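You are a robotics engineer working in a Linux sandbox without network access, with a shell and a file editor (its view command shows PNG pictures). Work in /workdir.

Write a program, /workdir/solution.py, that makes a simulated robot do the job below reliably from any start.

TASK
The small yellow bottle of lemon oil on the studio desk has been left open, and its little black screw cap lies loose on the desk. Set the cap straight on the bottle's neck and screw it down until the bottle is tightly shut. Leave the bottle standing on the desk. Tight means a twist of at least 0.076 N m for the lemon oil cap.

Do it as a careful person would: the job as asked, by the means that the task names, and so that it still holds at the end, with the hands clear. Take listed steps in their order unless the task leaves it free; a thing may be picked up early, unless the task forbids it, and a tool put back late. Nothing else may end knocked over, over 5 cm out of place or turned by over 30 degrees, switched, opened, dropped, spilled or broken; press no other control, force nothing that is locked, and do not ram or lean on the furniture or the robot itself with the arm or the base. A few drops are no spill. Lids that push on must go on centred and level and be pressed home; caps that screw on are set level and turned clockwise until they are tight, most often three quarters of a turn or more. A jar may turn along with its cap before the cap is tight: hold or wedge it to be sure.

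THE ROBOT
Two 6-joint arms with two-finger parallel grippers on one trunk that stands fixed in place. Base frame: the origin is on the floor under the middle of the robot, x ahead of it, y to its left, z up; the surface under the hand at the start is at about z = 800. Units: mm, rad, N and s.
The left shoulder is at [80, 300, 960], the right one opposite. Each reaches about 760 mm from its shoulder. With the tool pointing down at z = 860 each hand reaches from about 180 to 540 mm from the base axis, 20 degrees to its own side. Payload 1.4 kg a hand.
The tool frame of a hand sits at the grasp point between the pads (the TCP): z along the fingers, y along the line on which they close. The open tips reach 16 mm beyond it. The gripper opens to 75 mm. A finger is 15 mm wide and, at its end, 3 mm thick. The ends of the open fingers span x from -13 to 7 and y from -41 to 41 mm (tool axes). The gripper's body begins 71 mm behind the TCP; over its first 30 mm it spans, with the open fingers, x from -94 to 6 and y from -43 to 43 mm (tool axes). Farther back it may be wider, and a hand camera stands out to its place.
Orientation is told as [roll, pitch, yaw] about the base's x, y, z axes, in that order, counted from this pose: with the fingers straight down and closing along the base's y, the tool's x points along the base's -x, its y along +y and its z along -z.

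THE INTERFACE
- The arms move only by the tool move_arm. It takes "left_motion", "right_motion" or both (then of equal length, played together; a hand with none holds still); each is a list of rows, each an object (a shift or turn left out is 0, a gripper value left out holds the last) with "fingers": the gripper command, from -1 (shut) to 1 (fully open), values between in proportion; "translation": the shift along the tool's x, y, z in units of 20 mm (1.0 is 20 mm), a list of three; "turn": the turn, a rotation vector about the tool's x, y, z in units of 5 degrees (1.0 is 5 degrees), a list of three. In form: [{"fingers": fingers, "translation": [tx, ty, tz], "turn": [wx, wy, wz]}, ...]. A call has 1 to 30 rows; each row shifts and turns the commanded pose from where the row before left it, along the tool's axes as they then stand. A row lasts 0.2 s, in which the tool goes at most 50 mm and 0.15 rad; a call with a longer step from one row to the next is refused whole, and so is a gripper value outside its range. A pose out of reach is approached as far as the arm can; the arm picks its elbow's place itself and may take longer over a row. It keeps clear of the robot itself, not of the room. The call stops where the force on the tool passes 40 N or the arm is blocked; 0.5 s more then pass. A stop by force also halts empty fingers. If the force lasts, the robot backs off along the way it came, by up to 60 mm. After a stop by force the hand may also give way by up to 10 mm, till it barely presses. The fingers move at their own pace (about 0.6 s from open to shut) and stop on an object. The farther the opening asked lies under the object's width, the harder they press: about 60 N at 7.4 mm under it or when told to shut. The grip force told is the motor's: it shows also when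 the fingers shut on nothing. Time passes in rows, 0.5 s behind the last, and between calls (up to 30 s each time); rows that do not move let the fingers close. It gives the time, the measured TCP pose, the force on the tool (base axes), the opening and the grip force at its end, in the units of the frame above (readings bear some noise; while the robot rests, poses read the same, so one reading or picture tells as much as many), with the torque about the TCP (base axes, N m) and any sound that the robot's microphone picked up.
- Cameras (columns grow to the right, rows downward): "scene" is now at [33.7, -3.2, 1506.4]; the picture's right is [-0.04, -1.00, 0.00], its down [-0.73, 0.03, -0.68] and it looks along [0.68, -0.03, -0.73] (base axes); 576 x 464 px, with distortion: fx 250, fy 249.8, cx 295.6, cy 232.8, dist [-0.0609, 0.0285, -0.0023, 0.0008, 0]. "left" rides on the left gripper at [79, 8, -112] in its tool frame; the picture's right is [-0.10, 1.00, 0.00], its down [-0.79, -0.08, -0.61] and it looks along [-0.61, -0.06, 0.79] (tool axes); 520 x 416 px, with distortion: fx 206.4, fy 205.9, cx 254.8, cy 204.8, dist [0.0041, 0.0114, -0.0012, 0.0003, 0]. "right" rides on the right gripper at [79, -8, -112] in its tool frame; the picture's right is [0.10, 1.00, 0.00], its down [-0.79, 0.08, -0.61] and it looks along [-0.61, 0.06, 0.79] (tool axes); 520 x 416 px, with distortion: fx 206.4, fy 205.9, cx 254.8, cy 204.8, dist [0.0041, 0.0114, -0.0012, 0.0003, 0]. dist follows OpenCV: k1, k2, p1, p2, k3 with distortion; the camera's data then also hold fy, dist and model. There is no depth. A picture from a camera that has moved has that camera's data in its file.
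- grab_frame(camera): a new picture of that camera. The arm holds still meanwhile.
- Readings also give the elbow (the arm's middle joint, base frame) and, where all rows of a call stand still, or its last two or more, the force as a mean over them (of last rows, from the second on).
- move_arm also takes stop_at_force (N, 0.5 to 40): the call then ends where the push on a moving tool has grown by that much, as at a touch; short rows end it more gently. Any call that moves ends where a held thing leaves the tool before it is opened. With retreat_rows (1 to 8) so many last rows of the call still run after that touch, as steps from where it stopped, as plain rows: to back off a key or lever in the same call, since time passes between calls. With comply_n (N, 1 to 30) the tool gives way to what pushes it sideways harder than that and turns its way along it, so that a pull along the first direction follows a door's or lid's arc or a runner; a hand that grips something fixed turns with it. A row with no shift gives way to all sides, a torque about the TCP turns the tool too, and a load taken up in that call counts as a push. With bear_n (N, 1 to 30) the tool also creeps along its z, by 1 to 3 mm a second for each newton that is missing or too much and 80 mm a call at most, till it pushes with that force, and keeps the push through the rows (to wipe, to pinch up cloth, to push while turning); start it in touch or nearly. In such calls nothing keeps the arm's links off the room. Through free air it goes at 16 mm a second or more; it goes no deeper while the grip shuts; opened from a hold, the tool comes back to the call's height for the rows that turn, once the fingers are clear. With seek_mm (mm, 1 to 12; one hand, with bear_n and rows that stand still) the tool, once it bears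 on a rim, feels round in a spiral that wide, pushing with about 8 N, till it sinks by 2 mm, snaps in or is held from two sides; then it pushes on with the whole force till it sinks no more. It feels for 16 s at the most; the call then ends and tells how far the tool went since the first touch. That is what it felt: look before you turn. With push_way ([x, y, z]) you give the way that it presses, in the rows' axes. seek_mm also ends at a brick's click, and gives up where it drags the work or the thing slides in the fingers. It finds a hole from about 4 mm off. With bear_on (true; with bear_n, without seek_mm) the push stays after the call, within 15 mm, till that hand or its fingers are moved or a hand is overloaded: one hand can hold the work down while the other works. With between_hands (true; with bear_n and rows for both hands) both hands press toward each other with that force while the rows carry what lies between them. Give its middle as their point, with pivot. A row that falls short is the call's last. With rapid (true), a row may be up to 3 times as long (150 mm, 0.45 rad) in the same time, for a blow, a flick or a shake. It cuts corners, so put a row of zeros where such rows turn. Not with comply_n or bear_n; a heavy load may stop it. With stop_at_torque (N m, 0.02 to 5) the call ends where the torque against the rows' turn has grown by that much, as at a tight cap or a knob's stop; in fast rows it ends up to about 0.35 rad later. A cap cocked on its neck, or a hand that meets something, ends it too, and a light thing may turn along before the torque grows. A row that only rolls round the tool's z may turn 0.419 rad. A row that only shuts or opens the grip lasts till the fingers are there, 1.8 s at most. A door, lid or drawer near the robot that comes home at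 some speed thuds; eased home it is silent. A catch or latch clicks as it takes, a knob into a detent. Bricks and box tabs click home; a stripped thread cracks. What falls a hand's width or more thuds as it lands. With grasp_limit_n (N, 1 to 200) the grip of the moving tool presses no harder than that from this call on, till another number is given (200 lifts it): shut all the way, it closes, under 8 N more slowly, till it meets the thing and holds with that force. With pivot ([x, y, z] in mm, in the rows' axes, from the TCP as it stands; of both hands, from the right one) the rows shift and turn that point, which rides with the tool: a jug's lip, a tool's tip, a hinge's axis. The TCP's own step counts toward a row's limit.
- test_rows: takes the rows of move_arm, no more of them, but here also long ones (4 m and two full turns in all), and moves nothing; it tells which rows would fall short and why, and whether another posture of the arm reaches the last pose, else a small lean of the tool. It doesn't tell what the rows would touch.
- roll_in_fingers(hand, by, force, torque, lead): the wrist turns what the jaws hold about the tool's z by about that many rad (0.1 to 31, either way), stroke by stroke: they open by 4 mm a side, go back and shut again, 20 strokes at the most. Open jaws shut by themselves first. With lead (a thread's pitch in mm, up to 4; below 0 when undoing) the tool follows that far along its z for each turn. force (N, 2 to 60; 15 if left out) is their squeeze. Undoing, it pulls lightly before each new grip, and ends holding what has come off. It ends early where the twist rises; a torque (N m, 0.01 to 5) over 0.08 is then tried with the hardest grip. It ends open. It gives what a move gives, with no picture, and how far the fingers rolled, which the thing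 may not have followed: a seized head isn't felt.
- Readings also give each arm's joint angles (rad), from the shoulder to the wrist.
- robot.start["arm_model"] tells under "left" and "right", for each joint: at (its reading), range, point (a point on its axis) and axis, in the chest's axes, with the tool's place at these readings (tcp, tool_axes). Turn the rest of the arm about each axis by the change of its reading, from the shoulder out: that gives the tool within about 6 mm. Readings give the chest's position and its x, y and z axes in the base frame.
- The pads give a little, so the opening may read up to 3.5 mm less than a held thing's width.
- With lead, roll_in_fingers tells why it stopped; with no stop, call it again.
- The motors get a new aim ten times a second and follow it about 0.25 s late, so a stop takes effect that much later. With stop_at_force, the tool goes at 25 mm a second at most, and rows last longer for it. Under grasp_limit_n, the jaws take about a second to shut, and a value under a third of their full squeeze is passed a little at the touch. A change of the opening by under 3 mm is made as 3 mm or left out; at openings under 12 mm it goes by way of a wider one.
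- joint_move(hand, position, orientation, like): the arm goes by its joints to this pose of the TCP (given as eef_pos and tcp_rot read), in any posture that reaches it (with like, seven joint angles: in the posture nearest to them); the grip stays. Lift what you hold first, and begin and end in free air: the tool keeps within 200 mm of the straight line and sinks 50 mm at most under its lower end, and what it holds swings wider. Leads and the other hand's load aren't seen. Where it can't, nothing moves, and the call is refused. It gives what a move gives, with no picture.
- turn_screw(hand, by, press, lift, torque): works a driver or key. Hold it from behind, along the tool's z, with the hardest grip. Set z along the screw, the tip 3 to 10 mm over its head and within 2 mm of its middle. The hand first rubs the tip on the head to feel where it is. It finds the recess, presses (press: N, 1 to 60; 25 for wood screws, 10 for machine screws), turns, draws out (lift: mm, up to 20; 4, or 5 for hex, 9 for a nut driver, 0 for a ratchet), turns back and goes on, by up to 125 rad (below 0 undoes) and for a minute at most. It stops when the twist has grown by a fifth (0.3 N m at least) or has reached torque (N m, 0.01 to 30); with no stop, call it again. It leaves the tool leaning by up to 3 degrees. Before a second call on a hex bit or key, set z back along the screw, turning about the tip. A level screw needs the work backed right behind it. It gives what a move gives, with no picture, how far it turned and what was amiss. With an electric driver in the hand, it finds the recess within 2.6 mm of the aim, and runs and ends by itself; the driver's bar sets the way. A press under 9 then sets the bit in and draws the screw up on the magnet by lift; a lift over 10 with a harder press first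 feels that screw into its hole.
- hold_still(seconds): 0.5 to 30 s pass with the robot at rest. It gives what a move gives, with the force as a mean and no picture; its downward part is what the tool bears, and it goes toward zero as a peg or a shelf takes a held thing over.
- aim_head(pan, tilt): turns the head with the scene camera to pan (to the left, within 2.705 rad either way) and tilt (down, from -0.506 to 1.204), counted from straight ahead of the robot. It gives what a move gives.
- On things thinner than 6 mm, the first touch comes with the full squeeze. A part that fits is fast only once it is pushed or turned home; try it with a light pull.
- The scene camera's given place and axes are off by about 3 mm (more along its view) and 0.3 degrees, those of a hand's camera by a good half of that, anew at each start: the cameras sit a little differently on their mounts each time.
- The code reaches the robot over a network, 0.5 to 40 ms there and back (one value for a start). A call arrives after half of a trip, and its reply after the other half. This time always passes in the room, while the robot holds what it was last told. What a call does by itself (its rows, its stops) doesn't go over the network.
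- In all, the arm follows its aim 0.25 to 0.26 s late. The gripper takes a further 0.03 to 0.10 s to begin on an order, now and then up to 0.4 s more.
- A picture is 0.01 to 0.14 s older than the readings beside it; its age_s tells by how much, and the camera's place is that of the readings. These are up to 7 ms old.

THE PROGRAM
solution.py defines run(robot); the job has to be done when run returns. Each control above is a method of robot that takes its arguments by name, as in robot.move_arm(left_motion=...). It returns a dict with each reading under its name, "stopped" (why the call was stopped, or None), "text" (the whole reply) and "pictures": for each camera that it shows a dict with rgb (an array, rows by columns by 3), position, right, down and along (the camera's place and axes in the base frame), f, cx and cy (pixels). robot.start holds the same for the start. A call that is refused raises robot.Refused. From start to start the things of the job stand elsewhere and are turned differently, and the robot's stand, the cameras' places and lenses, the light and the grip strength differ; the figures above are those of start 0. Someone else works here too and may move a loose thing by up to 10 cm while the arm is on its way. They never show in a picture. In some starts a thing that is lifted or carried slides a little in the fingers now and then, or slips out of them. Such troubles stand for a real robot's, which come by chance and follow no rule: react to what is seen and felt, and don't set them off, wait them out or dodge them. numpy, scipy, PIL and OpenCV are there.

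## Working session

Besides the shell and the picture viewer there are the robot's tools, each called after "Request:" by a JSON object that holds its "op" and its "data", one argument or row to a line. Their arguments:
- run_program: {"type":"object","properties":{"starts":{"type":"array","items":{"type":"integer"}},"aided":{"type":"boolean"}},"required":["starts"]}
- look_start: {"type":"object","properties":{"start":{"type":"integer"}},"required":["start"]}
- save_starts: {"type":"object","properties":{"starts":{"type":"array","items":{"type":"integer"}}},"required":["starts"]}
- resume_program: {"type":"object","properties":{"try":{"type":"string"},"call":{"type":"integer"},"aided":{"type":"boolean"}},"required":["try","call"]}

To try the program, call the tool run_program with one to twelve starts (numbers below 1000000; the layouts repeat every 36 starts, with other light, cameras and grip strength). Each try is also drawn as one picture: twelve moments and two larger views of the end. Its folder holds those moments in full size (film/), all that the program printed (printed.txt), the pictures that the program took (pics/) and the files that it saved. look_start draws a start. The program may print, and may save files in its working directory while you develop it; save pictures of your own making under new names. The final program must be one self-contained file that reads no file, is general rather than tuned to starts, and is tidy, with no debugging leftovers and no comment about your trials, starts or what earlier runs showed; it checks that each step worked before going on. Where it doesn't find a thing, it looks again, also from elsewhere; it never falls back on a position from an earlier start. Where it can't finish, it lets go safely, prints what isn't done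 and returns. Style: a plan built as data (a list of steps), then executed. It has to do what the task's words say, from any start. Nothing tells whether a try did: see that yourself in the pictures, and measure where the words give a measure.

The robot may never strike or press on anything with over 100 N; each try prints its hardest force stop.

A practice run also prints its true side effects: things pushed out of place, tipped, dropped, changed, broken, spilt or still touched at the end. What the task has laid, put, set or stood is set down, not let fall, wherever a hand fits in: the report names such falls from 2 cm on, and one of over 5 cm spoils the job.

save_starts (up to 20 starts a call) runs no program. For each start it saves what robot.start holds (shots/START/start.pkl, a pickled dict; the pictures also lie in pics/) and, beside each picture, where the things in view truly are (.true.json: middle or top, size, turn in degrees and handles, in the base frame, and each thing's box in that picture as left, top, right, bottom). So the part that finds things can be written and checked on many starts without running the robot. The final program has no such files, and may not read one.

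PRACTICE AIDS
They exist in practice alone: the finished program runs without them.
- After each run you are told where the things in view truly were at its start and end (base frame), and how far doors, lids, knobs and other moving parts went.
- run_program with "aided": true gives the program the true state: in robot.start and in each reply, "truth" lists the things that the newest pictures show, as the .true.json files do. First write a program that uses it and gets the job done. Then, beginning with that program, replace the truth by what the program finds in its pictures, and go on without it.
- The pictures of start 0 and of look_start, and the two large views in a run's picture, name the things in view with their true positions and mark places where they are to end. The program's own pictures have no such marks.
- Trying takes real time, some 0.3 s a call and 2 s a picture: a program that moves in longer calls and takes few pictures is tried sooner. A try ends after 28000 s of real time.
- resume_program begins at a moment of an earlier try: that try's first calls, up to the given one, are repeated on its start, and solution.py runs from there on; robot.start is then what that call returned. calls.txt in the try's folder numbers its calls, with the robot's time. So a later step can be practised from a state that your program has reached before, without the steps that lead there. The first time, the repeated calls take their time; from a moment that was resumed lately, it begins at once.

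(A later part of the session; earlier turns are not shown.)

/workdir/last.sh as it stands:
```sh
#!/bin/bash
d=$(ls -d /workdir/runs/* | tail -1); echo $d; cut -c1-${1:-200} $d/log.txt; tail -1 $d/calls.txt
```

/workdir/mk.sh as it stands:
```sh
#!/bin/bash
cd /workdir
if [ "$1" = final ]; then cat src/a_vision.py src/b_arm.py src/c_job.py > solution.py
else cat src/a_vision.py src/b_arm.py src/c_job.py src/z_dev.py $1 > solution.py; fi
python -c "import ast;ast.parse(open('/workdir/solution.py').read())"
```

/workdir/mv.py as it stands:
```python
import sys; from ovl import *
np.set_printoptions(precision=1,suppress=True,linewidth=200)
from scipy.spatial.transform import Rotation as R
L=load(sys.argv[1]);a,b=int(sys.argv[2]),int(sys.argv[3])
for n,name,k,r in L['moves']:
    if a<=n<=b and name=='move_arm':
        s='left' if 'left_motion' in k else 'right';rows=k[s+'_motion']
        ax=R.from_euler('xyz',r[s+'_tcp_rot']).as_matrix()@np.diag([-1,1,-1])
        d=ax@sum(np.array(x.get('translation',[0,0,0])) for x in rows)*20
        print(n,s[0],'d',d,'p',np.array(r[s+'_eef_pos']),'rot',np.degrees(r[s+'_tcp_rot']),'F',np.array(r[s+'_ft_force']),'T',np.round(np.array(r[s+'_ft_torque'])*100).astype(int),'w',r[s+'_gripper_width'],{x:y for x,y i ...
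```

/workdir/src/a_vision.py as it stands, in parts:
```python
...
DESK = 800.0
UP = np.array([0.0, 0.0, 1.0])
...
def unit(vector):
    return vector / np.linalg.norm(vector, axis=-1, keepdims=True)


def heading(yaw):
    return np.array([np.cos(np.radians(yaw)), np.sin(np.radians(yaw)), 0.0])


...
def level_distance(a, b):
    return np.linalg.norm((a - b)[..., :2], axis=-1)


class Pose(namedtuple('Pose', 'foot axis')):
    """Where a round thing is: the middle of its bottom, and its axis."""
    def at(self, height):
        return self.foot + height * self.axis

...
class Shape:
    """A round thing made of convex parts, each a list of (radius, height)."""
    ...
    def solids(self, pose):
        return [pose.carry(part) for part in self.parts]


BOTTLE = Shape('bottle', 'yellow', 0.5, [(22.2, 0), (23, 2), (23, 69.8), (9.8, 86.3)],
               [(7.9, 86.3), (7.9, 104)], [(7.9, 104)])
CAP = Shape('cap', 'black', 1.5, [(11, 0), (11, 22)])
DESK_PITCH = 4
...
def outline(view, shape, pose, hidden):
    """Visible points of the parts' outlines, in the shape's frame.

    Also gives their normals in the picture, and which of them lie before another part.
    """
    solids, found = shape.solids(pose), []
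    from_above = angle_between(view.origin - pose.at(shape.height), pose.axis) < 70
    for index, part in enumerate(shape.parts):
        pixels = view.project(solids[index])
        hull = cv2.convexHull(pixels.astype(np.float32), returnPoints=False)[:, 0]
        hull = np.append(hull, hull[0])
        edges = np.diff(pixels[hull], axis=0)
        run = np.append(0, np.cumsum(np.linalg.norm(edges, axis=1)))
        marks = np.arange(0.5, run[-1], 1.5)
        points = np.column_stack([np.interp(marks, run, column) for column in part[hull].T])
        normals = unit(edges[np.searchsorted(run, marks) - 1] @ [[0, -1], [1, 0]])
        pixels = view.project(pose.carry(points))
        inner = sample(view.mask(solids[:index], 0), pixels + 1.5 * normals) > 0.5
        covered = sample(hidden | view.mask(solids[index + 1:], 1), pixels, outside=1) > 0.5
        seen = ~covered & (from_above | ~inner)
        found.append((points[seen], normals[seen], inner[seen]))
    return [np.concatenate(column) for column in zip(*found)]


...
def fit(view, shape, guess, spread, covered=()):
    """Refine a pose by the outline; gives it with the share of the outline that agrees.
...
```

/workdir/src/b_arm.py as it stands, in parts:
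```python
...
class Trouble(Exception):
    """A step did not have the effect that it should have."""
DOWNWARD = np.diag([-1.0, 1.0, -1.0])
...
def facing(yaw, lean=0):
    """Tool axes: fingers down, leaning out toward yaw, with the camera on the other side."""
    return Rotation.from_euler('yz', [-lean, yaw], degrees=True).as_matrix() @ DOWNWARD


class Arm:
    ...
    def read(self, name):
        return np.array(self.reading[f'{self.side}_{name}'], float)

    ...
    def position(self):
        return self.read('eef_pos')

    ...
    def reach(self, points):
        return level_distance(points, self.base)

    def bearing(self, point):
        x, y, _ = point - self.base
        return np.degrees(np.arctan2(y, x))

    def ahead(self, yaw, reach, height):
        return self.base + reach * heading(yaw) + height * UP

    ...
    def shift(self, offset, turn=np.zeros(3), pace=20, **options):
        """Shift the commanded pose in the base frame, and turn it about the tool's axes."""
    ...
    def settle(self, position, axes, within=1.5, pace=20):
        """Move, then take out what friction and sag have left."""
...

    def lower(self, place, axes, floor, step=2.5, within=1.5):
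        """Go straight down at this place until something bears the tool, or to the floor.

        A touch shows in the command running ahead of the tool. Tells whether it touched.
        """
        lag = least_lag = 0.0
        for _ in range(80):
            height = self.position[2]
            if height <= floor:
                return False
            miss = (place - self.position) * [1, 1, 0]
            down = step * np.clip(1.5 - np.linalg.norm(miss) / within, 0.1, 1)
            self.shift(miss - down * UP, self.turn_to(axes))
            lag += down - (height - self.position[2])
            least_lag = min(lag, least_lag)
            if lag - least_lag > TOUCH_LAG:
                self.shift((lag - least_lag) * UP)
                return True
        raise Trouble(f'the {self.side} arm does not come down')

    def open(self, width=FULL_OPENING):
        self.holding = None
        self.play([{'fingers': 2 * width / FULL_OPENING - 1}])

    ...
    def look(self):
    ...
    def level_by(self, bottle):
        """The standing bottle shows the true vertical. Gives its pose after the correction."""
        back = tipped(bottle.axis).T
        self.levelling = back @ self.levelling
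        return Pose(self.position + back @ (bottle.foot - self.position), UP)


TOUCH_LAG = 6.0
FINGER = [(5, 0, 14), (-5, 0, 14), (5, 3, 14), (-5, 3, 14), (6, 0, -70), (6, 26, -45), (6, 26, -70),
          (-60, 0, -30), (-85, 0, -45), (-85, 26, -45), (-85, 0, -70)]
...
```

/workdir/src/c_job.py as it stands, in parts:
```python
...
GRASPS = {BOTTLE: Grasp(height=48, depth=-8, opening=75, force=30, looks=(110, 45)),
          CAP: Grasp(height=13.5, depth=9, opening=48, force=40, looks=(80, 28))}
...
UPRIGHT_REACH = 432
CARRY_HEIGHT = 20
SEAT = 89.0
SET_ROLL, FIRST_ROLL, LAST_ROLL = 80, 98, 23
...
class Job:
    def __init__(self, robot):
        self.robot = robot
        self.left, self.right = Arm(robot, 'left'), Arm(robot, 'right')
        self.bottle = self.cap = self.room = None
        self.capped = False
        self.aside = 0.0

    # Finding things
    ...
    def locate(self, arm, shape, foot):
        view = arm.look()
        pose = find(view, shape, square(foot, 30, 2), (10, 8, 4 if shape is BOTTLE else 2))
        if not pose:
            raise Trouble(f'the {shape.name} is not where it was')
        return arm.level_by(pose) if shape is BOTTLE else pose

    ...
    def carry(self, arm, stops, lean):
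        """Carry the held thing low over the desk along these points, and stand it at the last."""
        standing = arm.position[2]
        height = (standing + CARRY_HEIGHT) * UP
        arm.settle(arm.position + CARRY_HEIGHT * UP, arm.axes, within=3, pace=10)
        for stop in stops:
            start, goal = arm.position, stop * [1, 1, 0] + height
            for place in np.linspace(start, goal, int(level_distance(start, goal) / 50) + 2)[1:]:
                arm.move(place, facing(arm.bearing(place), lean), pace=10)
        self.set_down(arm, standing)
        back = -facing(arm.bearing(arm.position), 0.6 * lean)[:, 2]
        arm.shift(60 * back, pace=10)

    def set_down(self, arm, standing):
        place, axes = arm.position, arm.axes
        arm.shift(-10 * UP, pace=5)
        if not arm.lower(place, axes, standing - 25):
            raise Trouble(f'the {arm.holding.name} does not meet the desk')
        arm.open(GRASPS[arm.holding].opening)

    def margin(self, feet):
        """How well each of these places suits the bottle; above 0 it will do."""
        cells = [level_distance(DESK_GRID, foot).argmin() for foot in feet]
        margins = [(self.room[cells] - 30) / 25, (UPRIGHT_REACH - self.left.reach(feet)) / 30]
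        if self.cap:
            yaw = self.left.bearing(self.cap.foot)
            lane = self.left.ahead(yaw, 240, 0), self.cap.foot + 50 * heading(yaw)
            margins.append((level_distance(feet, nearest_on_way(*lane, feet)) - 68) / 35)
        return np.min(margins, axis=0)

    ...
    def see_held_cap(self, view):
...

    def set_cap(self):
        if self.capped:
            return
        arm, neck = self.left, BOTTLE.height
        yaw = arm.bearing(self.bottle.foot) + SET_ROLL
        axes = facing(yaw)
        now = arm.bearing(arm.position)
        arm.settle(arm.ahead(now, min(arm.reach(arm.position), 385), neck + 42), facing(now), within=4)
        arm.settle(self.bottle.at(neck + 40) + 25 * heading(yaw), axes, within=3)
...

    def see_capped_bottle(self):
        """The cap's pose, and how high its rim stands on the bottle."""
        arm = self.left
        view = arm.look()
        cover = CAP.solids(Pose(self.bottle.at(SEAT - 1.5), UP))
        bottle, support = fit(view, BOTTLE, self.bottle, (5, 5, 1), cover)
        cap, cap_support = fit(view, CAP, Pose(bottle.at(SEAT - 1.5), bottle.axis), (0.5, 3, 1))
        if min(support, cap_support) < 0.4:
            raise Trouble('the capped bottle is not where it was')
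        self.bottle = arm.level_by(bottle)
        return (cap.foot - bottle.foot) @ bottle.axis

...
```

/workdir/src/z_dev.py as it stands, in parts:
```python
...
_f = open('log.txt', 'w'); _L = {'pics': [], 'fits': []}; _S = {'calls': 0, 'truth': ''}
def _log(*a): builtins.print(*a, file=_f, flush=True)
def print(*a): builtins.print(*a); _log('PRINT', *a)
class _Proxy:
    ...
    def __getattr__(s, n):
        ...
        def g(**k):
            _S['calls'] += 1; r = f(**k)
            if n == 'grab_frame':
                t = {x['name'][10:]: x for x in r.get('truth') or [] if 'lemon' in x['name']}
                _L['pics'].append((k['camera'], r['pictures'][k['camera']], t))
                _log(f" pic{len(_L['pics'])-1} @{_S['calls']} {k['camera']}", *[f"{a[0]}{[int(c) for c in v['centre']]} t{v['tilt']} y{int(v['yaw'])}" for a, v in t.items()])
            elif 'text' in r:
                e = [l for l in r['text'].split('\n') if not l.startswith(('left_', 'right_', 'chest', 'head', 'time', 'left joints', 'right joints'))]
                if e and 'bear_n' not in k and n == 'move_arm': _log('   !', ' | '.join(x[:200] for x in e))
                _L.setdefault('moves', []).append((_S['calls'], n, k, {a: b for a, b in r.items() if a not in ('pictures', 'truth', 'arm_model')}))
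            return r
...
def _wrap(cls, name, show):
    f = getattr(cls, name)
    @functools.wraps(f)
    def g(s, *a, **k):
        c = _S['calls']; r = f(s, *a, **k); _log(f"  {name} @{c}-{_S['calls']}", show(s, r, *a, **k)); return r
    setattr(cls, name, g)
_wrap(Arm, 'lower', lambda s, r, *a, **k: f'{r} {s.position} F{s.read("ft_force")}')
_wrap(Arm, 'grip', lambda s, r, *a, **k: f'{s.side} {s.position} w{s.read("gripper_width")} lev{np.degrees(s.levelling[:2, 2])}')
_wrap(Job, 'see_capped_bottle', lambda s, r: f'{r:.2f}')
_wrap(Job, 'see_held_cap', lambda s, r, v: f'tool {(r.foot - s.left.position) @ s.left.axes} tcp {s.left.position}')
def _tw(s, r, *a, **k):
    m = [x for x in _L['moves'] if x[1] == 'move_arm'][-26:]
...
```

```bash
cd /workdir; cat > x1.py <<'E'
def run(robot):
    r=_Proxy(robot)
    def show(x): _log(x['right_eef_pos'],np.degrees(x['right_tcp_rot']),x['right_ft_force'],x['right_gripper_width'],x['time'],x['stopped'],[l for l in x['text'].split('\n') if not l.startswith(('left', 'right', 'chest', 'head', 'time'))]); r.grab_frame(camera='right'); return x
    x=show(r.move_arm(right_motion=[{}]))
    ax=Rotation.from_euler('xyz',x['right_tcp_rot']).as_matrix()@DOWNWARD
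    for n in (3,5,5,10):
        show(r.move_arm(right_motion=[{}]*n,bear_n=2,push_way=list(-UP@ax)))
    show(r.move_arm(right_motion=[{'fingers':1}]))
    pickle.dump(_L, open('log.pkl', 'wb'))
E
./mk.sh x1.py
```

```text
(no output)
```

Request:
{"op": "resume_program", "data": {
  "try": "019_start13",
  "call": 30,
  "aided": true
}}

```text
start 13: the program ran to its end; ended at 44 s after 12 calls; force stops 0; side effects: none; picture: runs/023_start13/film.png
truly, at the start (base frame, mm): lemon oil bottle middle [408.0, -105.0, 852.0], turned 142.0 degrees; headphones middle [421.0, 295.0, 842.0], turned -70.0 degrees; headphone lead middle [395.0, 473.0, 808.0]; chorus pedal footswitch middle [596.0, -167.0, 847.0], slid to -0.0 (shut 0.0, open 4.0); gate pedal middle [600.0, -245.0, 820.0], turned -95.0 degrees; microphone boom middle [415.0, -405.0, 1027.0], turned to -0.0 degrees (shut -5.0, open 45.0); left control key middle [267.0, 186.0, 678.0], slid to -0.0 (shut 0.0, open 2.0); gate pedal level knob middle [635.0, -233.0, 848.0], turned to 108.0 degrees (shut 0.0, open 270.0); gate pedal depth knob middle [633.0, -263.0, 848.0], turned to 108.0 degrees (shut 0.0, open 270.0); left alt key middle [267.0, 157.0, 678.0], slid to -0.0 (shut 0.0, open 2.0); chorus pedal middle [630.0, -165.0, 820.0], turned -86.0 degrees; pick box lid middle [620.0, -85.0, 849.0], turned -78.0 degrees; preamp power switch middle [632.0, -340.0, 911.0], turned to 38.0 degrees (shut 0.0, open 38.0); lemon oil cap middle [430.0, 40.0, 811.0], turned -90.0 degrees; pick box middle [620.0, -85.0, 823.0], turned -78.0 degrees; chorus pedal depth knob middle [665.0, -178.0, 848.0], turned to 108.0 degrees (shut 0.0, open 270.0)
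truly, at the end (base frame, mm): lemon oil bottle middle [425.0, -97.0, 852.0], turned 140.0 degrees; lemon oil cap middle [430.0, 40.0, 811.0], turned -90.0 degrees; headphones middle [421.0, 295.0, 842.0], turned -70.0 degrees; chorus pedal footswitch middle [596.0, -167.0, 847.0], slid to -0.0 (shut 0.0, open 4.0); pick box lid middle [620.0, -85.0, 849.0], turned -78.0 degrees; pick box middle [620.0, -85.0, 823.0], turned -78.0 degrees; gate pedal footswitch middle [566.0, -242.0, 847.0], slid to -0.0 (shut 0.0, open 4.0); chorus pedal middle [630.0, -165.0, 820.0], turned -86.0 degrees; keyboard tray middle [500.0, -62.0, 649.0], slid to 0.0 (shut 0.0, open 260.0); gate pedal middle [600.0, -245.0, 820.0], turned -95.0 degrees; chorus pedal level knob middle [663.0, -148.0, 848.0], turned to 108.0 degrees (shut 0.0, open 270.0); gate pedal level knob middle [635.0, -233.0, 848.0], turned to 108.0 degrees (shut 0.0, open 270.0); chorus pedal depth knob middle [665.0, -178.0, 848.0], turned to 108.0 degrees (shut 0.0, open 270.0); right control key middle [267.0, -46.0, 678.0], slid to -0.0 (shut 0.0, open 2.0); computer keyboard middle [309.0, 20.0, 667.0], turned -90.0 degrees; right alt key middle [267.0, -16.0, 678.0], slid to -0.0 (shut 0.0, open 2.0)
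truly, parts that move: chorus pedal footswitch slides from 0 (shut) to 4 (open) mm: -0 at the start, -0 to -0 on the way, -0 at the end; microphone boom turns from -5 (shut) to 45 (open) degrees: -0 at the start, -0 to -0 on the way, -0 at the end; left control key slides from 0 (shut) to 2 (open) mm: -0 at the start, -0 to -0 on the way, -0 at the end; gate pedal level knob turns from 0 (shut) to 270 (open) degrees: 108 at the start, 108 to 108 on the way, 108 at the end; gate pedal depth knob turns from 0 (shut) to 270 (open) degrees: 108 at the start, 108 to 108 on the way, 108 at the end; left alt key slides from 0 (shut) to 2 (open) mm: -0 at the start, -0 to -0 on the way, -0 at the end; preamp power switch turns from 0 (shut) to 38 (open) degrees: 38 at the start, 38 to 38 on the way, 38 at the end; chorus pedal depth knob turns from 0 (shut) to 270 (open) degrees: 108 at the start, 108 to 108 on the way, 108 at the end
```

```bash
cd /workdir; ./last.sh 600
```

```text
/workdir/runs/023_start13
[416.6, -103.7, 853.1] [  7.7 -48.   24.1] [0.3, -1.1, -4.7] 42.5 35.7 None []
 pic0 @2 right b[408, -107, 870] t1 y142 c[430, 40, 811] t0 y-90
[422.2, -101.2, 856.4] [  7.7 -49.7  24. ] [-1.0, -2.0, -1.5] 42.5 37.3 None []
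 pic1 @4 right b[413, -104, 853] t1 y140 c[430, 40, 811] t0 y-90
[426.4, -98.6, 854.9] [  8.  -50.9  23.9] [-1.3, -0.2, 3.5] 42.1 38.8 None []
 pic2 @6 right b[418, -101, 852] t0 y140 c[430, 40, 811] t0 y-90
[430.3, -96.7, 854.8] [  8.1 -52.   23.8] [-0.7, -0.4, 3.6] 42.1 40.4 None []
 pic3 @8 right b[422, -99, 852] t0 y140 c[430, 40, 811] t0 y-90
[433.9, -94.6, 854.8] [  8.3 -53.   23.7] [-0.1, -1.6, 5.4] 42.1 43.0 None []
 pic4 @10 right b[425, -97, 852] t0 y140 c[430, 40, 811] t0 y-90
[432.8, -94.9, 853.8] [  8.2 -52.8  23.7] [-0.2, -0.4, 3.5] 74.9 44.0 None []
 pic5 @12 right b[425, -97, 852] t0 y140 c[430, 40, 811] t0 y-90
42 44.0 s grab_frame
```

```bash
cd /workdir; python mv.py 19 205 216 | cut -c1-100; python mv.py 19 70 91| cut -c1-100; python mv.py 19 99 112| cut -c1-100
```

```text
205 l d [ 0.2 -0.7  1.5] p [305.7 -14.1 927.2] rot [-0.7 -1.  28.6] F [ 1.7 -0.2 -3.1] T [-1 -3 -4] 
206 l d [ 1.2 -0.4  1.1] p [306.9 -14.8 928.4] rot [-1.2 -1.2 28.7] F [-1.1  1.6 -1. ] T [ 0  0 -1] 
207 l d [0. 0. 0.] p [307.  -14.9 928.5] rot [-1.2 -1.2 28.7] F [-0.3  0.6 -1.2] T [-2 -1 -2] w 20.9
209 l d [-0.3  0.1 -0.9] p [307.2 -14.8 928.6] rot [-1.2 -1.2 28.7] F [ 1.6 -1.5 -1.3] T [1 0 2] w 2
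210 l d [-0.5  0.  -0.4] p [305.6 -14.5 929.4] rot [-1.  -1.1 28.5] F [ 2.6 -1.6 -0.1] T [4 4 6] w 2
211 l d [ 1.1 -0.3 -0.1] p [306.8 -14.8 929.8] rot [-1.1 -1.1 28.6] F [-0.4  2.8 -2. ] T [-2  2 -1] 
212 l d [-0.1  0.  -1.2] p [307.3 -14.7 929.8] rot [-1.2 -1.1 28.7] F [-1.4  1.1 -0.5] T [-1  1  1] 
213 l d [-0.6 -0.1 -0.1] p [307.  -14.4 931.4] rot [-1.1 -1.1 28.7] F [-2.9  1.3 -0.8] T [-3  2 -1] 
214 l d [-0.3 -0.4 -0.5] p [306.7 -15.2 931.7] rot [-1.2 -1.1 28.6] F [ 0.5 -0.8 -0.9] T [ 0  0 -5] 
215 l d [-0.  -0.   6.5] p [307.  -15.4 936.3] rot [-1.2 -1.1 28.6] F [-3.7  3.5 -2.3] T [-4  1  2] 
216 l d [-0.2  0.7 -3.5] p [307.2 -15.2 937. ] rot [-1.1 -1.3 28.6] F [ 1.4 -1.7  0.9] T [ 3  4 -3] 
70 l d [0. 0. 0.] p [428.6  34.7 820.8] rot [  0.5 -10.9 -35.3] F [-1.5  1.2 -0.5] T [-3 -3 -2] w 20
71 l d [ 0.2 -0.1 20. ] p [427.5  35.6 835. ] rot [  0.5 -10.3 -35.3] F [ 0.3  0.  -1.9] T [ 0  2 -1
72 l d [ 1.  -0.9  5.8] p [428.8  34.7 842. ] rot [  0.5 -11.1 -35.3] F [-1.   0.8 -2.1] T [-1 -3  0
73 l d [-33.4  29.4  -1.4] p [396.2  61.1 843.9] rot [  0.5 -11.3 -35.2] F [ 6.1 -4.8 -0.4] T [4 5 2
74 l d [  0.1  -0.1 -10. ] p [397.3  60.1 838.9] rot [  0.5 -12.  -35.2] F [ 2.5 -0.9  0.8] T [2 5 5
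75 l d [-1.1  1.  -1.3] p [396.5  61.1 838.7] rot [  0.6 -11.6 -35.2] F [-1.4  0.6 -0.4] T [ 0 -2  0
76 l d [-0.3  0.  -2.5] p [395.3  61.5 837.1] rot [  0.6 -11.3 -35.2] F [-3.8  3.7  0.7] T [-1 -1 -1
77 l d [ 0.9 -0.4 -2.1] p [395.2  61.8 834.7] rot [  0.6 -11.  -35.2] F [-5.5  2.8  0. ] T [-2  2  0
78 l d [ 1.  -0.7 -1.7] p [397.4  60.9 834.2] rot [  0.4 -11.5 -35.1] F [-3.   1.4  0.6] T [3 4 4] w
79 l d [-1.2  0.2 -1.7] p [397.6  60.3 834. ] rot [  0.6 -11.7 -35.2] F [0.7 0.4 1.2] T [1 5 1] w 20
80 l d [-1.4  0.8 -1.1] p [397.2  61.4 832.3] rot [  0.5 -11.3 -35.1] F [ 1.3 -2.3 -0.3] T [5 0 4] w
81 l d [-1.  -0.3 -2. ] p [397.3  60.9 831.7] rot [  0.5 -11.3 -35.2] F [0.4 0.8 1.7] T [ 0  2 -2] w
82 l d [-1.1  0.2 -1.9] p [395.7  62.  829.1] rot [  0.5 -11.2 -35.2] F [ 2.4 -2.4  1.6] T [8 6 1] w
83 l d [ 0.5 -0.9 -2. ] p [395.2  61.6 826.7] rot [  0.5 -11.  -35.2] F [-1.1  1.2  1. ] T [4 0 1] w
84 l d [ 1.  -0.5 -1.9] p [396.1  60.3 825.1] rot [  0.5 -11.4 -35.3] F [ 0.9 -0.9  1.3] T [5 5 1] w
85 l d [ 0.1  0.8 -2.4] p [396.9  60.6 823.5] rot [  0.5 -11.6 -35.2] F [ 0.6 -0.8  1.5] T [4 7 5] w
86 l d [-0.7  0.5 -2.3] p [395.8  61.4 821. ] rot [  0.5 -11.6 -35.2] F [0.6 0.3 1.6] T [ 1  3 -2] w
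87 l d [ 0.4 -0.3 -2.5] p [394.6  60.7 818.7] rot [  0.6 -11.  -35.4] F [-6.6  5.6  2.3] T [-5 -5 -5
88 l d [ 1.6  0.4 -1. ] p [395.7  61.9 818.8] rot [  0.6 -10.9 -35.2] F [-6.1  4.   2.4] T [-2 -8  2
89 l d [ 0.  -0.   6.3] p [394.8  61.7 820.3] rot [  0.5 -10.7 -35.2] F [ 2.3 -1.2  0.7] T [ 5  7 -1
90 l d [0. 0. 0.] p [395.8  62.2 820. ] rot [  0.5 -10.8 -35. ] F [-0.6 -0.1  0.4] T [ 2  3 -4] w 47
91 l d [-4.   2.9 59.8] p [389.3  67.4 871. ] rot [  0.5  -9.5 -35. ] F [-0.3 -0.5 -2.8] T [-1 -4  1
99 l d [ -0.6   0.6 -54.5] p [396.3  62.9 852. ] rot [  0.3  -1.1 -35.1] F [0.6 0.5 1.9] T [4 7 3] w
100 l d [-1.5  1.8 -2.9] p [394.2  65.1 847.7] rot [  0.5  -0.6 -35.1] F [0.  0.  1.1] T [ 2  5 -1] 
101 l d [ 0.6 -0.4  1.3] p [393.7  65.4 847.7] rot [  0.5  -0.4 -35.1] F [-7.5  5.  -0.2] T [-8 -1  
102 l d [ 1.1 -0.7  1.3] p [394.5  64.8 848.2] rot [  0.5  -0.4 -35.1] F [-5.1  2.8  0.5] T [-3 -1  
103 l d [0. 0. 0.] p [394.6  64.7 848.2] rot [  0.5  -0.5 -35.1] F [-5.2  3.1  0.7] T [-2  1 -1] w 4
105 l d [  0.1  -0.3 -27.5] p [396.   63.5 824.1] rot [  0.8  -0.9 -35. ] F [-0.1 -0.8  1.9] T [-2  
106 l d [-1.6  0.9 -3.4] p [394.8  64.9 820.4] rot [  0.8  -0.7 -35. ] F [-0.4 -0.5  1.8] T [ 0  7 -
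107 l d [0. 0. 0.] p [394.1  65.5 818.2] rot [  0.8  -0.7 -35. ] F [-2.3  1.3  0.6] T [-3 -4  4] w 2
108 l d [-16.   11.1 128.4] p [373.9  79.6 936.4] rot [  0.8   0.9 -35.2] F [-4.5  3.3 -3.4] T [-7 -
109 l d [ 1.1 -0.7  9.6] p [375.6  79.1 946. ] rot [  0.8  -0.7 -35.1] F [-0.2 -0.2 -1.9] T [-2 -2  
110 l d [ 10.9 -86.5  -3.1] p [336.   -1.2 944.4] rot [-0.5 -0.9 28.8] F [ 6.4 -5.   1.2] T [ 1  5 -
111 l d [-2.8 -1.1 -2.7] p [332.5  -2.  942.1] rot [-0.5 -1.  28.7] F [ 5.5 -3.6  1. ] T [ 3  6 -4] 
112 l d [0. 0. 0.] p [332.4  -2.  942.1] rot [-0.5 -0.9 28.7] F [ 4.9 -2.5  1.3] T [ 3  2 -4] w 20.9
```

```bash
cd /workdir; python - <<'E'
s=open('src/a_vision.py').read()
s=s.replace("CAP = Shape('cap', 'black', 1.5, [(11, 0), (11, 22)])","CAP = Shape('cap', 'black', 1.5, [(11, 0), (11, 21), (10, 22)])")
s=s.replace("""        seen = ~covered & (from_above | ~inner)
""","""        seen = ~covered & (~inner | (from_above and np.ptp(part[:, 2]) == 0))
""")
s=s.replace("""    Also gives their normals in the picture, and which of them lie before another part.
""","""    Also gives their normals in the picture, and which of them lie before another part.
    Of those, only the rim of a flat top shows well enough to be used.
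""")
open('src/a_vision.py','w').write(s)

s=open('src/b_arm.py').read()
a=s.index('    def lower(');b=s.index('    def open(')
s=s[:a]+'''    def lower(self):
        """Go down until something bears the tool, so that it no longer follows its command."""
        heights = [self.position[2]]
        while len(heights) < 5 or heights[-5] - heights[-1] > 1.5:
            if heights[-1] < DESK:
                raise Trouble(f'the {self.side} hand meets nothing on its way down')
            self.shift(-4 * UP)
            heights.append(self.position[2])
        self.shift(12 * UP)

'''+s[b:]
s=s.replace("TOUCH_LAG = 6.0\n","")
open('src/b_arm.py','w').write(s)

s=open('src/c_job.py').read()
s=s.replace("CARRY_HEIGHT = 20","CARRY_HEIGHT = 12")
s=s.replace("        return arm.level_by(pose) if shape is BOTTLE else pose","        return arm.level_by(pose) if shape is BOTTLE and arm is self.left else pose")
s=s.replace("        self.set_down(arm, standing)\n","        self.set_down(arm)\n")
a=s.index('    def set_down(');b=s.index('    def margin(')
s=s[:a]+'''    def set_down(self, arm):
        arm.lower()
        arm.open(GRASPS[arm.holding].opening)

'''+s[b:]
a=s.index('    def set_cap(');b=s.index('    def see_capped_bottle(')
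s=s[:a]+'''    def hover(self):
        """Bring the left hand level above the bottle, a little beyond it, so that the top shows."""
        arm, height = self.left, BOTTLE.height + 46
        now, yaw = arm.bearing(arm.position), arm.bearing(self.bottle.foot) + SET_ROLL
        arm.settle(arm.ahead(now, min(arm.reach(arm.position), 385), height), facing(now), within=4)
        for beyond, spread in ((25, 30), (15, 4)):
            arm.settle(self.bottle.at(height) + beyond * heading(yaw), facing(yaw), within=3)
            self.bottle = self.locate(arm, BOTTLE, self.bottle.foot)

    def aim_cap(self):
        """The way from the middle of the held cap's rim to the middle of the neck's top."""
        view = self.left.look()
        cap = self.see_held_cap(view)
        bottle, support = fit(view, BOTTLE, self.bottle, (3, 3, 0.1), CAP.solids(cap))
        if support < 0.4:
            raise Trouble('the bottle is not where it was')
        self.bottle = Pose(bottle.foot, UP)
        sight = cap.foot - view.origin
        return self.bottle.at(BOTTLE.height) - cap.foot + self.false_gap * sight / sight[2]

    def feed_cap(self):
        """Steer the cap down by sight. Tells whether it went over the neck."""
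        arm, pressed = self.left, 0.0
        for _ in range(50):
            way = self.aim_cap()
            gap, height = max(-way[2], 0), arm.position[2]
            if way[2] > 4:
                return True
            if pressed > 7:
                self.false_gap = np.clip(self.false_gap - way[2], -3, 3)
                break
            centred = np.clip(2 - 2 * level_distance(way, 0) / (0.6 + 0.2 * gap), -0.3, 1)
            down = centred * min(1.5 + 0.3 * gap, 6)
            arm.shift(way * [0.7, 0.7, 0] - down * UP)
            pressed = max(pressed + down - height + arm.position[2], 0) * (gap < 3)
        return False

    def set_cap(self):
        arm = self.left
        self.hover()
        if self.capped:
            return
        self.false_gap = 0.0
        for _ in range(6):
            if self.feed_cap():
                break
            arm.settle(arm.position + 6 * UP, arm.axes, within=2, pace=5)
        else:
            raise Trouble('the cap does not go onto the neck')
        self.capped = True
        for _ in range(12):
            way = self.aim_cap()
            if way[2] > BOTTLE.height - SEAT - 1.5:
                break
            arm.shift(way * [0.5, 0.5, 0] - 2.5 * UP)
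        arm.open(GRASPS[CAP].opening)

'''+s[b:]
s=s.replace("        self.aside = 0.0\n","        self.aside = self.false_gap = 0.0\n")
open('src/c_job.py','w').write(s)

s=open('src/z_dev.py').read()
s=s.replace("""_wrap(Job, 'see_held_cap', lambda s, r, v: f'tool {(r.foot - s.left.position) @ s.left.axes} tcp {s.left.position}')
""","""def _aim(s, r):
    c = Pose(*_L['fits'][-2]['pose']); u = unit((c.foot - _L['fits'][-2]['origin']) * [1, 1, 0]); M = np.array([u, np.cross(UP, u), UP]); t = _L['pics'][-1][2]
    tr = M @ (np.array(t['bottle']['centre']) - t['cap']['centre'] + [0, 0, 63]) if len(t) == 2 else ''
    _L.setdefault('aims', []).append((M @ r, tr, s.false_gap, len(_L['fits']) - 1))
    return f"p{len(_L['pics'])-1} f{len(_L['fits'])-1} way{M @ r} true{tr} cap{(c.foot - s.left.position) @ s.left.axes} q{_L['fits'][-2]['q']:.1f},{_L['fits'][-1]['q']:.1f} fg{s.false_gap:.1f}"
_wrap(Job, 'aim_cap', _aim)
def _quiet(f):
    def g(*a):
        _S['quiet'] = True
        try: return f(*a)
        finally: _S['quiet'] = False
    return g
Job.aim_cap = _quiet(Job.aim_cap)
""")
s=s.replace("def _log(*a): builtins.print(*a, file=_f, flush=True)","def _log(*a):\n    if not _S.get('quiet') or 'aim_cap' in a[0] or '!' in a[0]: builtins.print(*a, file=_f, flush=True)")
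s=s.replace("_wrap(Arm, 'lower', lambda s, r, *a, **k: f'{r} {s.position} F{s.read(\"ft_force\")}')","_wrap(Arm, 'lower', lambda s, r, *a, **k: f'{s.position} F{s.read(\"ft_force\")}')")
s=s.replace("'left joints', 'right joints'))]","'left joints', 'right joints'))]")
open('src/z_dev.py','w').write(s)
E
./mk.sh
```

```text
(no output)
```

Request:
{"op": "run_program", "data": {
  "starts": [13],
  "aided": true
}}

```text
start 13: the program ran to its end; ended at 323 s after 389 calls; force stops 0; side effects: none; picture: runs/024_start13/film.png
truly, at the start (base frame, mm): lemon oil bottle middle [408.0, -105.0, 852.0], turned 142.0 degrees; headphones middle [421.0, 295.0, 842.0], turned -70.0 degrees; headphone lead middle [395.0, 473.0, 808.0]; chorus pedal footswitch middle [596.0, -167.0, 847.0], slid to -0.0 (shut 0.0, open 4.0); gate pedal middle [600.0, -245.0, 820.0], turned -95.0 degrees; microphone boom middle [415.0, -405.0, 1027.0], turned to -0.0 degrees (shut -5.0, open 45.0); left control key middle [267.0, 186.0, 678.0], slid to -0.0 (shut 0.0, open 2.0); gate pedal level knob middle [635.0, -233.0, 848.0], turned to 108.0 degrees (shut 0.0, open 270.0); gate pedal depth knob middle [633.0, -263.0, 848.0], turned to 108.0 degrees (shut 0.0, open 270.0); left alt key middle [267.0, 157.0, 678.0], slid to -0.0 (shut 0.0, open 2.0); chorus pedal middle [630.0, -165.0, 820.0], turned -86.0 degrees; pick box lid middle [620.0, -85.0, 849.0], turned -78.0 degrees; preamp power switch middle [632.0, -340.0, 911.0], turned to 38.0 degrees (shut 0.0, open 38.0); lemon oil cap middle [430.0, 40.0, 811.0], turned -90.0 degrees; pick box middle [620.0, -85.0, 823.0], turned -78.0 degrees; chorus pedal depth knob middle [665.0, -178.0, 848.0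], turned to 108.0 degrees (shut 0.0, open 270.0)
truly, at the end (base frame, mm): lemon oil bottle middle [325.0, 3.0, 852.0], turned 156.0 degrees; headphones middle [421.0, 295.0, 842.0], turned -70.0 degrees; microphone boom middle [415.0, -405.0, 1027.0], turned to -0.0 degrees (shut -5.0, open 45.0); lemon oil cap middle [325.0, 3.0, 897.0], turned 59.0 degrees; headphone lead middle [395.0, 473.0, 808.0]; left control key middle [267.0, 186.0, 678.0], slid to -0.0 (shut 0.0, open 2.0); left alt key middle [267.0, 157.0, 678.0], slid to -0.0 (shut 0.0, open 2.0); gate pedal footswitch middle [566.0, -242.0, 847.0], slid to -0.0 (shut 0.0, open 4.0); function key middle [267.0, 132.0, 678.0], slid to -0.0 (shut 0.0, open 2.0); right control key middle [267.0, -46.0, 678.0], slid to -0.0 (shut 0.0, open 2.0); space bar middle [267.0, 60.0, 678.0], slid to -0.0 (shut 0.0, open 2.0); gate pedal middle [600.0, -245.0, 820.0], turned -95.0 degrees; right alt key middle [267.0, -16.0, 678.0], slid to -0.0 (shut 0.0, open 2.0); monitor controller mono switch middle [632.0, 305.0, 868.0], turned to -0.0 degrees (shut 0.0, open 38.0); monitor controller mute switch middle [632.0, 350.0, 868.0], turned to -0.0 degrees (shut 0.0, open 38.0); preamp power switch middle [632.0, -340.0, 911.0], turned to 38.0 degrees (shut 0.0, open 38.0)
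truly, parts that move: chorus pedal footswitch slides from 0 (shut) to 4 (open) mm: -0 at the start, -0 to -0 on the way, -0 at the end; microphone boom turns from -5 (shut) to 45 (open) degrees: -0 at the start, -0 to -0 on the way, -0 at the end; left control key slides from 0 (shut) to 2 (open) mm: -0 at the start, -0 to -0 on the way, -0 at the end; gate pedal level knob turns from 0 (shut) to 270 (open) degrees: 108 at the start, 108 to 108 on the way, 108 at the end; gate pedal depth knob turns from 0 (shut) to 270 (open) degrees: 108 at the start, 108 to 108 on the way, 108 at the end; left alt key slides from 0 (shut) to 2 (open) mm: -0 at the start, -0 to -0 on the way, -0 at the end; preamp power switch turns from 0 (shut) to 38 (open) degrees: 38 at the start, 38 to 38 on the way, 38 at the end; chorus pedal depth knob turns from 0 (shut) to 270 (open) degrees: 108 at the start, 108 to 108 on the way, 108 at the end
```

```bash
cd /workdir; ./last.sh
```

```text
/workdir/runs/024_start13
== look over the desk @ 0
 pic0 @8 scene b[408, -105, 852] t0 y142 c[430, 40, 811] t0 y-90
    fit0 bottle [ 403.8 -102.   800. ] ax[0. 0.] q0.75
    fit1 cap [426.4  42.7 800. ] ax[-0. -0.] q1.00
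== stand the bottle within upright reach @ 8
 pic1 @15 right b[408, -105, 852] t0 y142 c[430, 40, 811] t0 y-90
    fit2 bottle [ 400.3 -101.8  788.9] ax[ 2.3 -4.4] q0.86
 pic2 @19 right b[408, -105, 852] t0 y142 c[430, 40, 811] t0 y-90
    fit3 bottle [ 404.4 -103.4  791.1] ax[ 2.5 -4.4] q0.81
  grip @26-27 right [ 410.5 -103.8  832.6] w43.9 lev[0. 0.]
  lower @33-42 [321.5  -1.  834.5] F[-2.  -1.  -1.8]
 pic3 @49 scene b[321, 0, 852] t0 y163 c[430, 40, 811] t0 y-90
    fit4 bottle [317.6   2.5 800. ] ax[-0.  0.] q0.75
    fit5 cap [426.4  42.8 800. ] ax[-0. -0.] q1.00
== stand the cap within upright reach @ 49
 pic4 @56 left b[321, 0, 852] t0 y163 c[430, 40, 811] t0 y-90
    fit6 bottle [322.8  -7.4 798.5] ax[-0.9  0.6] q0.93
 pic5 @58 left b[321, 0, 852] t0 y163 c[430, 40, 811] t0 y-90
    fit7 cap [429.3  37.1 800.4] ax[-0.5  0.7] q1.00
 pic6 @62 left b[321, 0, 852] t0 y163 c[430, 40, 811] t0 y-90
    fit8 cap [428.4  35.2 800.8] ax[-0.8  0.6] q1.00
  grip @68-69 left [427.6  35.7 822.3] w20.9 lev[ 0.9 -0.6]
  lower @72-84 [399.   58.5 821.6] F[ 2.5 -2.7  5.2]
== pick the cap up @ 86
 pic7 @91 left b[321, 0, 852] t0 y163 c[400, 61, 811] t0 y-90
    fit9 bottle [321.6  -3.6 798.7] ax[-0.  -0.2] q0.95
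 pic8 @93 left b[321, 0, 852] t0 y163 c[400, 61, 811] t0 y-90
    fit10 cap [399.1  60.4 802. ] ax[-0.9  1.5] q1.00
 pic9 @97 left b[321, 0, 852] t0 y163 c[400, 61, 811] t0 y-90
    fit11 cap [399.1  59.2 800.5] ax[-1.1  0.9] q1.00
  grip @98-99 left [398.8  60.1 823.1] w20.9 lev[ 0.9 -0.4]
== set the cap on the neck @ 99
 pic10 @105 left b[321, 0, 852] t0 y163 c[345, 14, 936] t0 y-24
    fit12 bottle [321.4  -4.1 797.4] ax[ 0.2 -0. ] q0.98
 pic11 @108 left b[321, 0, 852] t0 y163 c[337, 8, 934] t1 y-24
    fit13 bottle [321.7  -3.9 798. ] ax[-0.1  0.1] q0.97
  aim_cap @108-110 p12 f15 way[-17.4  -1.7 -21.4] true[-17.9  -0.4 -19. ] cap[-2.7  0.8 23.8] q1.0,1.0 fg0.0
  aim_cap @111-113 p13 f17 way[ -5.9  -0.3 -23.7] true[ -6.3   0.7 -22. ] cap[-2.5  1.  23.6] q1.0,1.0 fg0.0
  aim_cap @114-116 p14 f19 way[ -2.8   0.6 -24.5] true[ -2.7   1.3 -23. ] cap[-2.4  0.8 23.8] q1.0,0.9 fg0.0
  aim_cap @117-119 p15 f21 way[ -0.6  -0.8 -18.3] true[ -1.3  -0.5 -17. ] cap[-2.6  1.2 24.2] q1.0,1.0 fg0.0
  aim_cap @120-122 p16 f23 way[  0.2  -0.2 -13.6] true[  0.   0. -12.] cap[-2.7  0.9 23.9] q1.0,1.0 fg0.0
  aim_cap @123-125 p17 f25 way[ 0.1 -0.3 -8.1] true[ 0.  0. -7.] cap[-2.7  0.8 24. ] q1.0,1.0 fg0.0
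  aim_cap @126-128 p18 f27 way[ 0.   0.6 -5.7] true[ 0.4  0.9 -4. ] cap[-2.9  0.7 24. ] q1.0,1.0 fg0.0
  aim_cap @129-131 p19 f29 way[ 0.6 -0.3 -1.6] true[0. 0. 0.] cap[-2.8  0.6 24. ] q1.0,0.9 fg0.0
  aim_cap @132-134 p20 f31 way[ 0.3  0.3 -1.1] true[0.4 0.9 0. ] cap[-2.7  0.8 24.1] q1.0,1.0 fg0.0
  aim_cap @135-137 p21 f33 way[ 0.2  0.6 -0.2] true[0.4 0.9 1. ] cap[-2.4  0.5 23.9] q1.0,0.9 fg0.0
  aim_cap @138-140 p22 f35 way[ 0.3  0.5 -0.1] true[0.4 0.9 1. ] cap[-2.6  0.6 23.9] q1.0,1.0 fg0.0
  aim_cap @141-143 p23 f37 way[0.3 0.5 0.4] true[0.4 0.9 2. ] cap[-2.9  0.8 24. ] q1.0,1.0 fg0.0
  aim_cap @144-146 p24 f39 way[0.3 0.5 0.5] true[0.4 0.9 2. ] cap[-2.9  0.8 24. ] q1.0,1.0 fg0.0
  aim_cap @147-149 p25 f41 way[ 0.7 -0.3  1.2] true[0. 0. 2.] cap[-2.8  0.5 23.9] q1.0,0.9 fg0.0
  aim_cap @150-152 p26 f43 way[ 0.8 -0.3  1.1] true[ 0.9 -0.4  2. ] cap[-2.8  0.6 23.9] q1.0,0.9 fg0.0
  aim_cap @153-155 p27 f45 way[ 0.7 -0.3  1.1] true[ 0.9 -0.4  2. ] cap[-2.9  0.5 23.9] q1.0,1.0 fg0.0
  aim_cap @156-158 p28 f47 way[ 0.8 -0.3  1. ] true[0. 0. 2.] cap[-2.8  0.5 23.8] q1.0,0.9 fg0.0
  aim_cap @159-161 p29 f49 way[ 0.6 -0.3  1. ] true[0. 0. 2.] cap[-3.   0.8 23.7] q1.0,0.9 fg0.0
  aim_cap @162-164 p30 f51 way[0.4 0.  0.5] true[0. 0. 2.] cap[-3.   0.8 23.7] q1.0,1.0 fg0.0
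  aim_cap @165-167 p31 f53 way[0.4 0.1 0.5] true[0. 0. 2.] cap[-3.   0.7 24.1] q1.0,1.0 fg0.0
  aim_cap @168-170 p32 f55 way[0.4 0.1 0.4] true[0. 0. 2.] cap[-2.9  0.7 24. ] q1.0,1.0 fg0.0
  aim_cap @171-173 p33 f57 way[0.  0.5 0.6] true[0.4 0.9 2. ] cap[-2.6  0.8 23.8] q1.0,1.0 fg0.0
  aim_cap @174-176 p34 f59 way[-0.4  1.   0.6] true[-0.5  1.3  2. ] cap[-2.7  1.  24. ] q1.0,1.0 fg0.0
  aim_cap @177-179 p35 f61 way[-0.4  0.7  0.8] true[-0.5  1.3  2. ] cap[-2.8  0.9 24. ] q1.0,0.9 fg0.0
  aim_cap @180-182 p36 f63 way[-0.4  0.6  0.8] true[-0.5  1.3  2. ] cap[-2.8  0.9 23.9] q1.0,1.0 fg0.0
  aim_cap @183-185 p37 f65 way[-0.1 -0.4  1.7] true[0. 0. 3.] cap[-2.7  1.  24. ] q1.0,1.0 fg0.0
  aim_cap @186-188 p38 f67 way[-0.2 -0.1  1.7] true[0. 0. 3.] cap[-2.8  0.9 23.9] q1.0,1.0 fg0.0
  aim_cap @189-191 p39 f69 way[-0.  -0.6  3.3] true[0. 0. 5.] cap[-2.7  0.4 24. ] q1.0,1.0 fg0.0
  aim_cap @192-194 p40 f71 way[ 0.  -0.7  3.3] true[0. 0. 5.] cap[-2.7  0.3 24. ] q1.0,1.0 fg0.0
  aim_cap @195-197 p41 f73 way[-0.1 -0.7  3.4] true[0. 0. 5.] cap[-2.7  0.4 24. ] q1.0,0.9 fg0.0
  aim_cap @198-200 p42 f75 way[-0.1 -0.6  3.2] true[0. 0. 5.] cap[-2.6  0.4 24. ] q1.0,1.0 fg0.0
  aim_cap @201-203 p43 f77 way[-0.1 -0.5  3.1] true[0. 0. 5.] cap[-2.6  0.4 23.9] q1.0,1.0 fg0.0
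  aim_cap @204-206 p44 f79 way[-0.3 -0.5  3.1] true[0. 0. 5.] cap[-2.7  0.4 24. ] q1.0,0.9 fg0.0
  aim_cap @207-209 p45 f81 way[-0.3 -0.4  3.1] true[0. 0. 4.] cap[-2.6  0.4 24. ] q1.0,0.9 fg0.0
  aim_cap @210-212 p46 f83 way[-0.4 -0.3  3.1] true[0. 0. 4.] cap[-2.8  0.6 23.9] q1.0,1.0 fg0.0
  aim_cap @213-215 p47 f85 way[-0.4 -0.3  3.2] true[0. 0. 4.] cap[-2.9  0.8 23.8] q1.0,1.0 fg0.0
  aim_cap @216-218 p48 f87 way[-0.5  0.2  3.2] true[-0.9  0.4  4. ] cap[-2.7  0.9 23.9] q1.0,1.0 fg0.0
  aim_cap @219-221 p49 f89 way[-0.6  0.2  3.3] true[-0.9  0.4  4. ] cap[-2.7  0.8 24. ] q1.0,0.9 fg0.0
  aim_cap @222-224 p50 f91 way[-0.6  0.6  3. ] true[-0.9  0.4  4. ] cap[-3.1  0.5 24.1] q1.0,1.0 fg0.0
  aim_cap @225-227 p51 f93 way[-0.5  0.6  3. ] true[-0.9  0.4  4. ] cap[-3.1  0.5 24.1] q1.0,1.0 fg0.0
  aim_cap @228-230 p52 f95 way[-0.6  0.6  3.1] true[-0.9  0.4  4. ] cap[-3.1  0.6 24.1] q1.0,1.0 fg0.0
  aim_cap @231-233 p53 f97 way[-0.5  0.3  3.5] true[-0.9  0.4  5. ] cap[-3.2  0.6 24.1] q1.0,1.0 fg0.0
  aim_cap @234-236 p54 f99 way[-0.4  0.1  3.8] true[-0.9  0.4  5. ] cap[-3.   0.8 24. ] q1.0,1.0 fg0.0
  aim_cap @237-239 p55 f101 way[-0.1 -0.4  4.8] true[0. 0. 6.] cap[-2.8  0.8 24.3] q1.0,1.0 fg0.0
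  aim_cap @239-241 p56 f103 way[-0.1 -0.5  4.8] true[0. 0. 6.] cap[-2.8  0.8 24.3] q1.0,1.0 fg0.0
  aim_cap @242-244 p57 f105 way[ 0.1 -0.6  6.7] true[0. 0. 8.] cap[-2.8  0.7 23.8] q1.0,0.9 fg0.0
  aim_cap @245-247 p58 f107 way[-0.1  0.4  7.2] true[-0.9  0.4  9. ] cap[-2.9  0.7 23.8] q1.0,1.0 fg0.0
  aim_cap @248-250 p59 f109 way[-0.   0.1 10.5] true[ 0.  0. 12.] cap[-2.8  1.  24. ] q0.9,1.0 fg0.0
  aim_cap @251-253 p60 f111 way[ 0.1  0.2 12.1] true[ 0.  0. 13.] cap[-2.6  0.7 23.5] q0.8,1.0 fg0.0
  aim_cap @254-256 p61 f113 way[ 1.6 -0.1 12.7] true[ 0.  0. 15.] cap[-2.   0.6 22.9] q1.0,0.9 fg0.0
  aim_cap @257-259 p62 f115 way[ 1.6 -0.1 12.9] true[ 0.  0. 15.] cap[-2.   0.6 22.9] q1.0,1.0 fg0.0
  aim_cap @260-262 p63 f117 way[ 1.5 -0.1 12.9] true[ 0.9 -0.4 15. ] cap[-1.9  0.6 22.8] q1.0,1.0 fg0.0
  aim_cap @263-265 p64 f119 way[ 1.5 -0.1 12.8] true[ 0.9 -0.4 15. ] cap[-1.8  0.7 22.7] q1.0,0.9 fg0.0
  aim_cap @266-268 p65 f121 way[ 1.3 -0.1 12.9] true[ 0.9 -0.4 15. ] cap[-1.7  0.7 22.5] q1.0,0.9 fg0.0
  aim_cap @269-271 p66 f123 way[ 1.4 -0.1 13. ] true[ 0.9 -0.4 15. ] cap[-1.7  0.7 22.6] q1.0,1.0 fg0.0
  aim_cap @272-274 p67 f125 way[ 1.1 -0.2 13.1] true[ 0.9 -0.4 15. ] cap[-1.6  1.  23. ] q1.0,1.0 fg0.0
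== run the cap down @ 276
 pic68 @281 left b[320, 1, 852] t0 y163 c[320, 1, 900] t0 y-24
    fit126 bottle [321.4  -2.  800.3] ax[-0.2  0.1] q0.96
    fit127 cap [321.   -1.9 890.1] ax[-0.4 -0.1] q1.00
  see_capped_bottle @279-281 89.77
  grip @290-291 left [322.6  -2.6 908.6] w20.9 lev[ 1.1 -0.6]
  stroke @276-300 0.024 Tz 3 5 2 1 -6 -7 -5 5 6 7 7 8 2 -5 -3 -3 2 *3 *6 *4 *10 *10 *6 *10 *6 5
 pic69 @305 left b[321, 2, 852] t0 y163 c[321, 2, 899] t0 y-98
    fit128 bottle [321.5  -1.4 800.5] ax[-0.  -0.1] q0.96
    fit129 cap [321.6  -1.3 889.1] ax[-0.3 -0.5] q1.00
  see_capped_bottle @303-305 88.66
  grip @311-312 left [322.8  -2.6 908.7] w20.9 lev[ 1.1 -0.5]
  stroke @300-321 0.061 Tz *10 *10 *6 *10 *6 5 3 -7 -5 -2 -3 5 0 4 2 4 1 *5 *3 *13 *6 *9 *3 *6 *3 2
 pic70 @326 left b[322, 2, 852] t0 y163 c[322, 2, 898] t0 y-173
    fit130 bottle [323.1  -0.9 800.4] ax[-0.  0.] q0.98
    fit131 cap [323.4  -0.4 888.1] ax[-0.4 -0.4] q1.00
  see_capped_bottle @324-326 87.69
  grip @339-340 left [324.4  -1.5 909.4] w20.9 lev[ 1.1 -0.5]
  stroke @321-349 0.021 Tz -5 -5 -2 8 7 4 1 7 3 1 -3 2 -1 5 1 4 2 *8 *6 *9 *6 *8 *7 *8 *7 7
== tighten the cap @ 349
 pic71 @354 left b[324, 1, 852] t0 y161 c[324, 1, 897] t0 y114
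    fit132 bottle [323.8  -1.8 800.6] ax[-0. -0.] q0.96
    fit133 cap [324.1  -1.4 887.5] ax[-0.4 -0.6] q1.00
  see_capped_bottle @352-354 86.88
  grip @362-363 left [324.7  -2.1 909.6] w20.9 lev[ 1.1 -0.5]
  stroke @349-381 0.139 Tz 6 -1 5 3 3 2 -2 0 *-2 *9 *3 *1 *5 *3 *4 *6 *7 *12 *14 *16 *12 *21 *16 *20 *2 2
== withdraw @ 381
 pic72 @384 left b[325, 4, 852] t0 y156 c[325, 4, 897] t0 y59
    fit134 bottle [324.3   1.4 798.7] ax[ 0.1 -0.3] q0.97
    fit135 cap [324.3   1.2 885.8] ax[-0.4  0. ] q1.00
  see_capped_bottle @382-384 87.08
 pic73 @389 scene b[325, 3, 852] t0 y156 c[325, 3, 897] t0 y59
    fit136 bottle [323.1   5.7 800. ] ax[-0. -0.] q0.73
    fit137 cap [364.1   6.1 800. ] ax[0. 0.] q0.72
    fit138 cap [321.2   5.1 888.4] ax[-0. -0.] q1.00
389 322.9 s grab_frame
```

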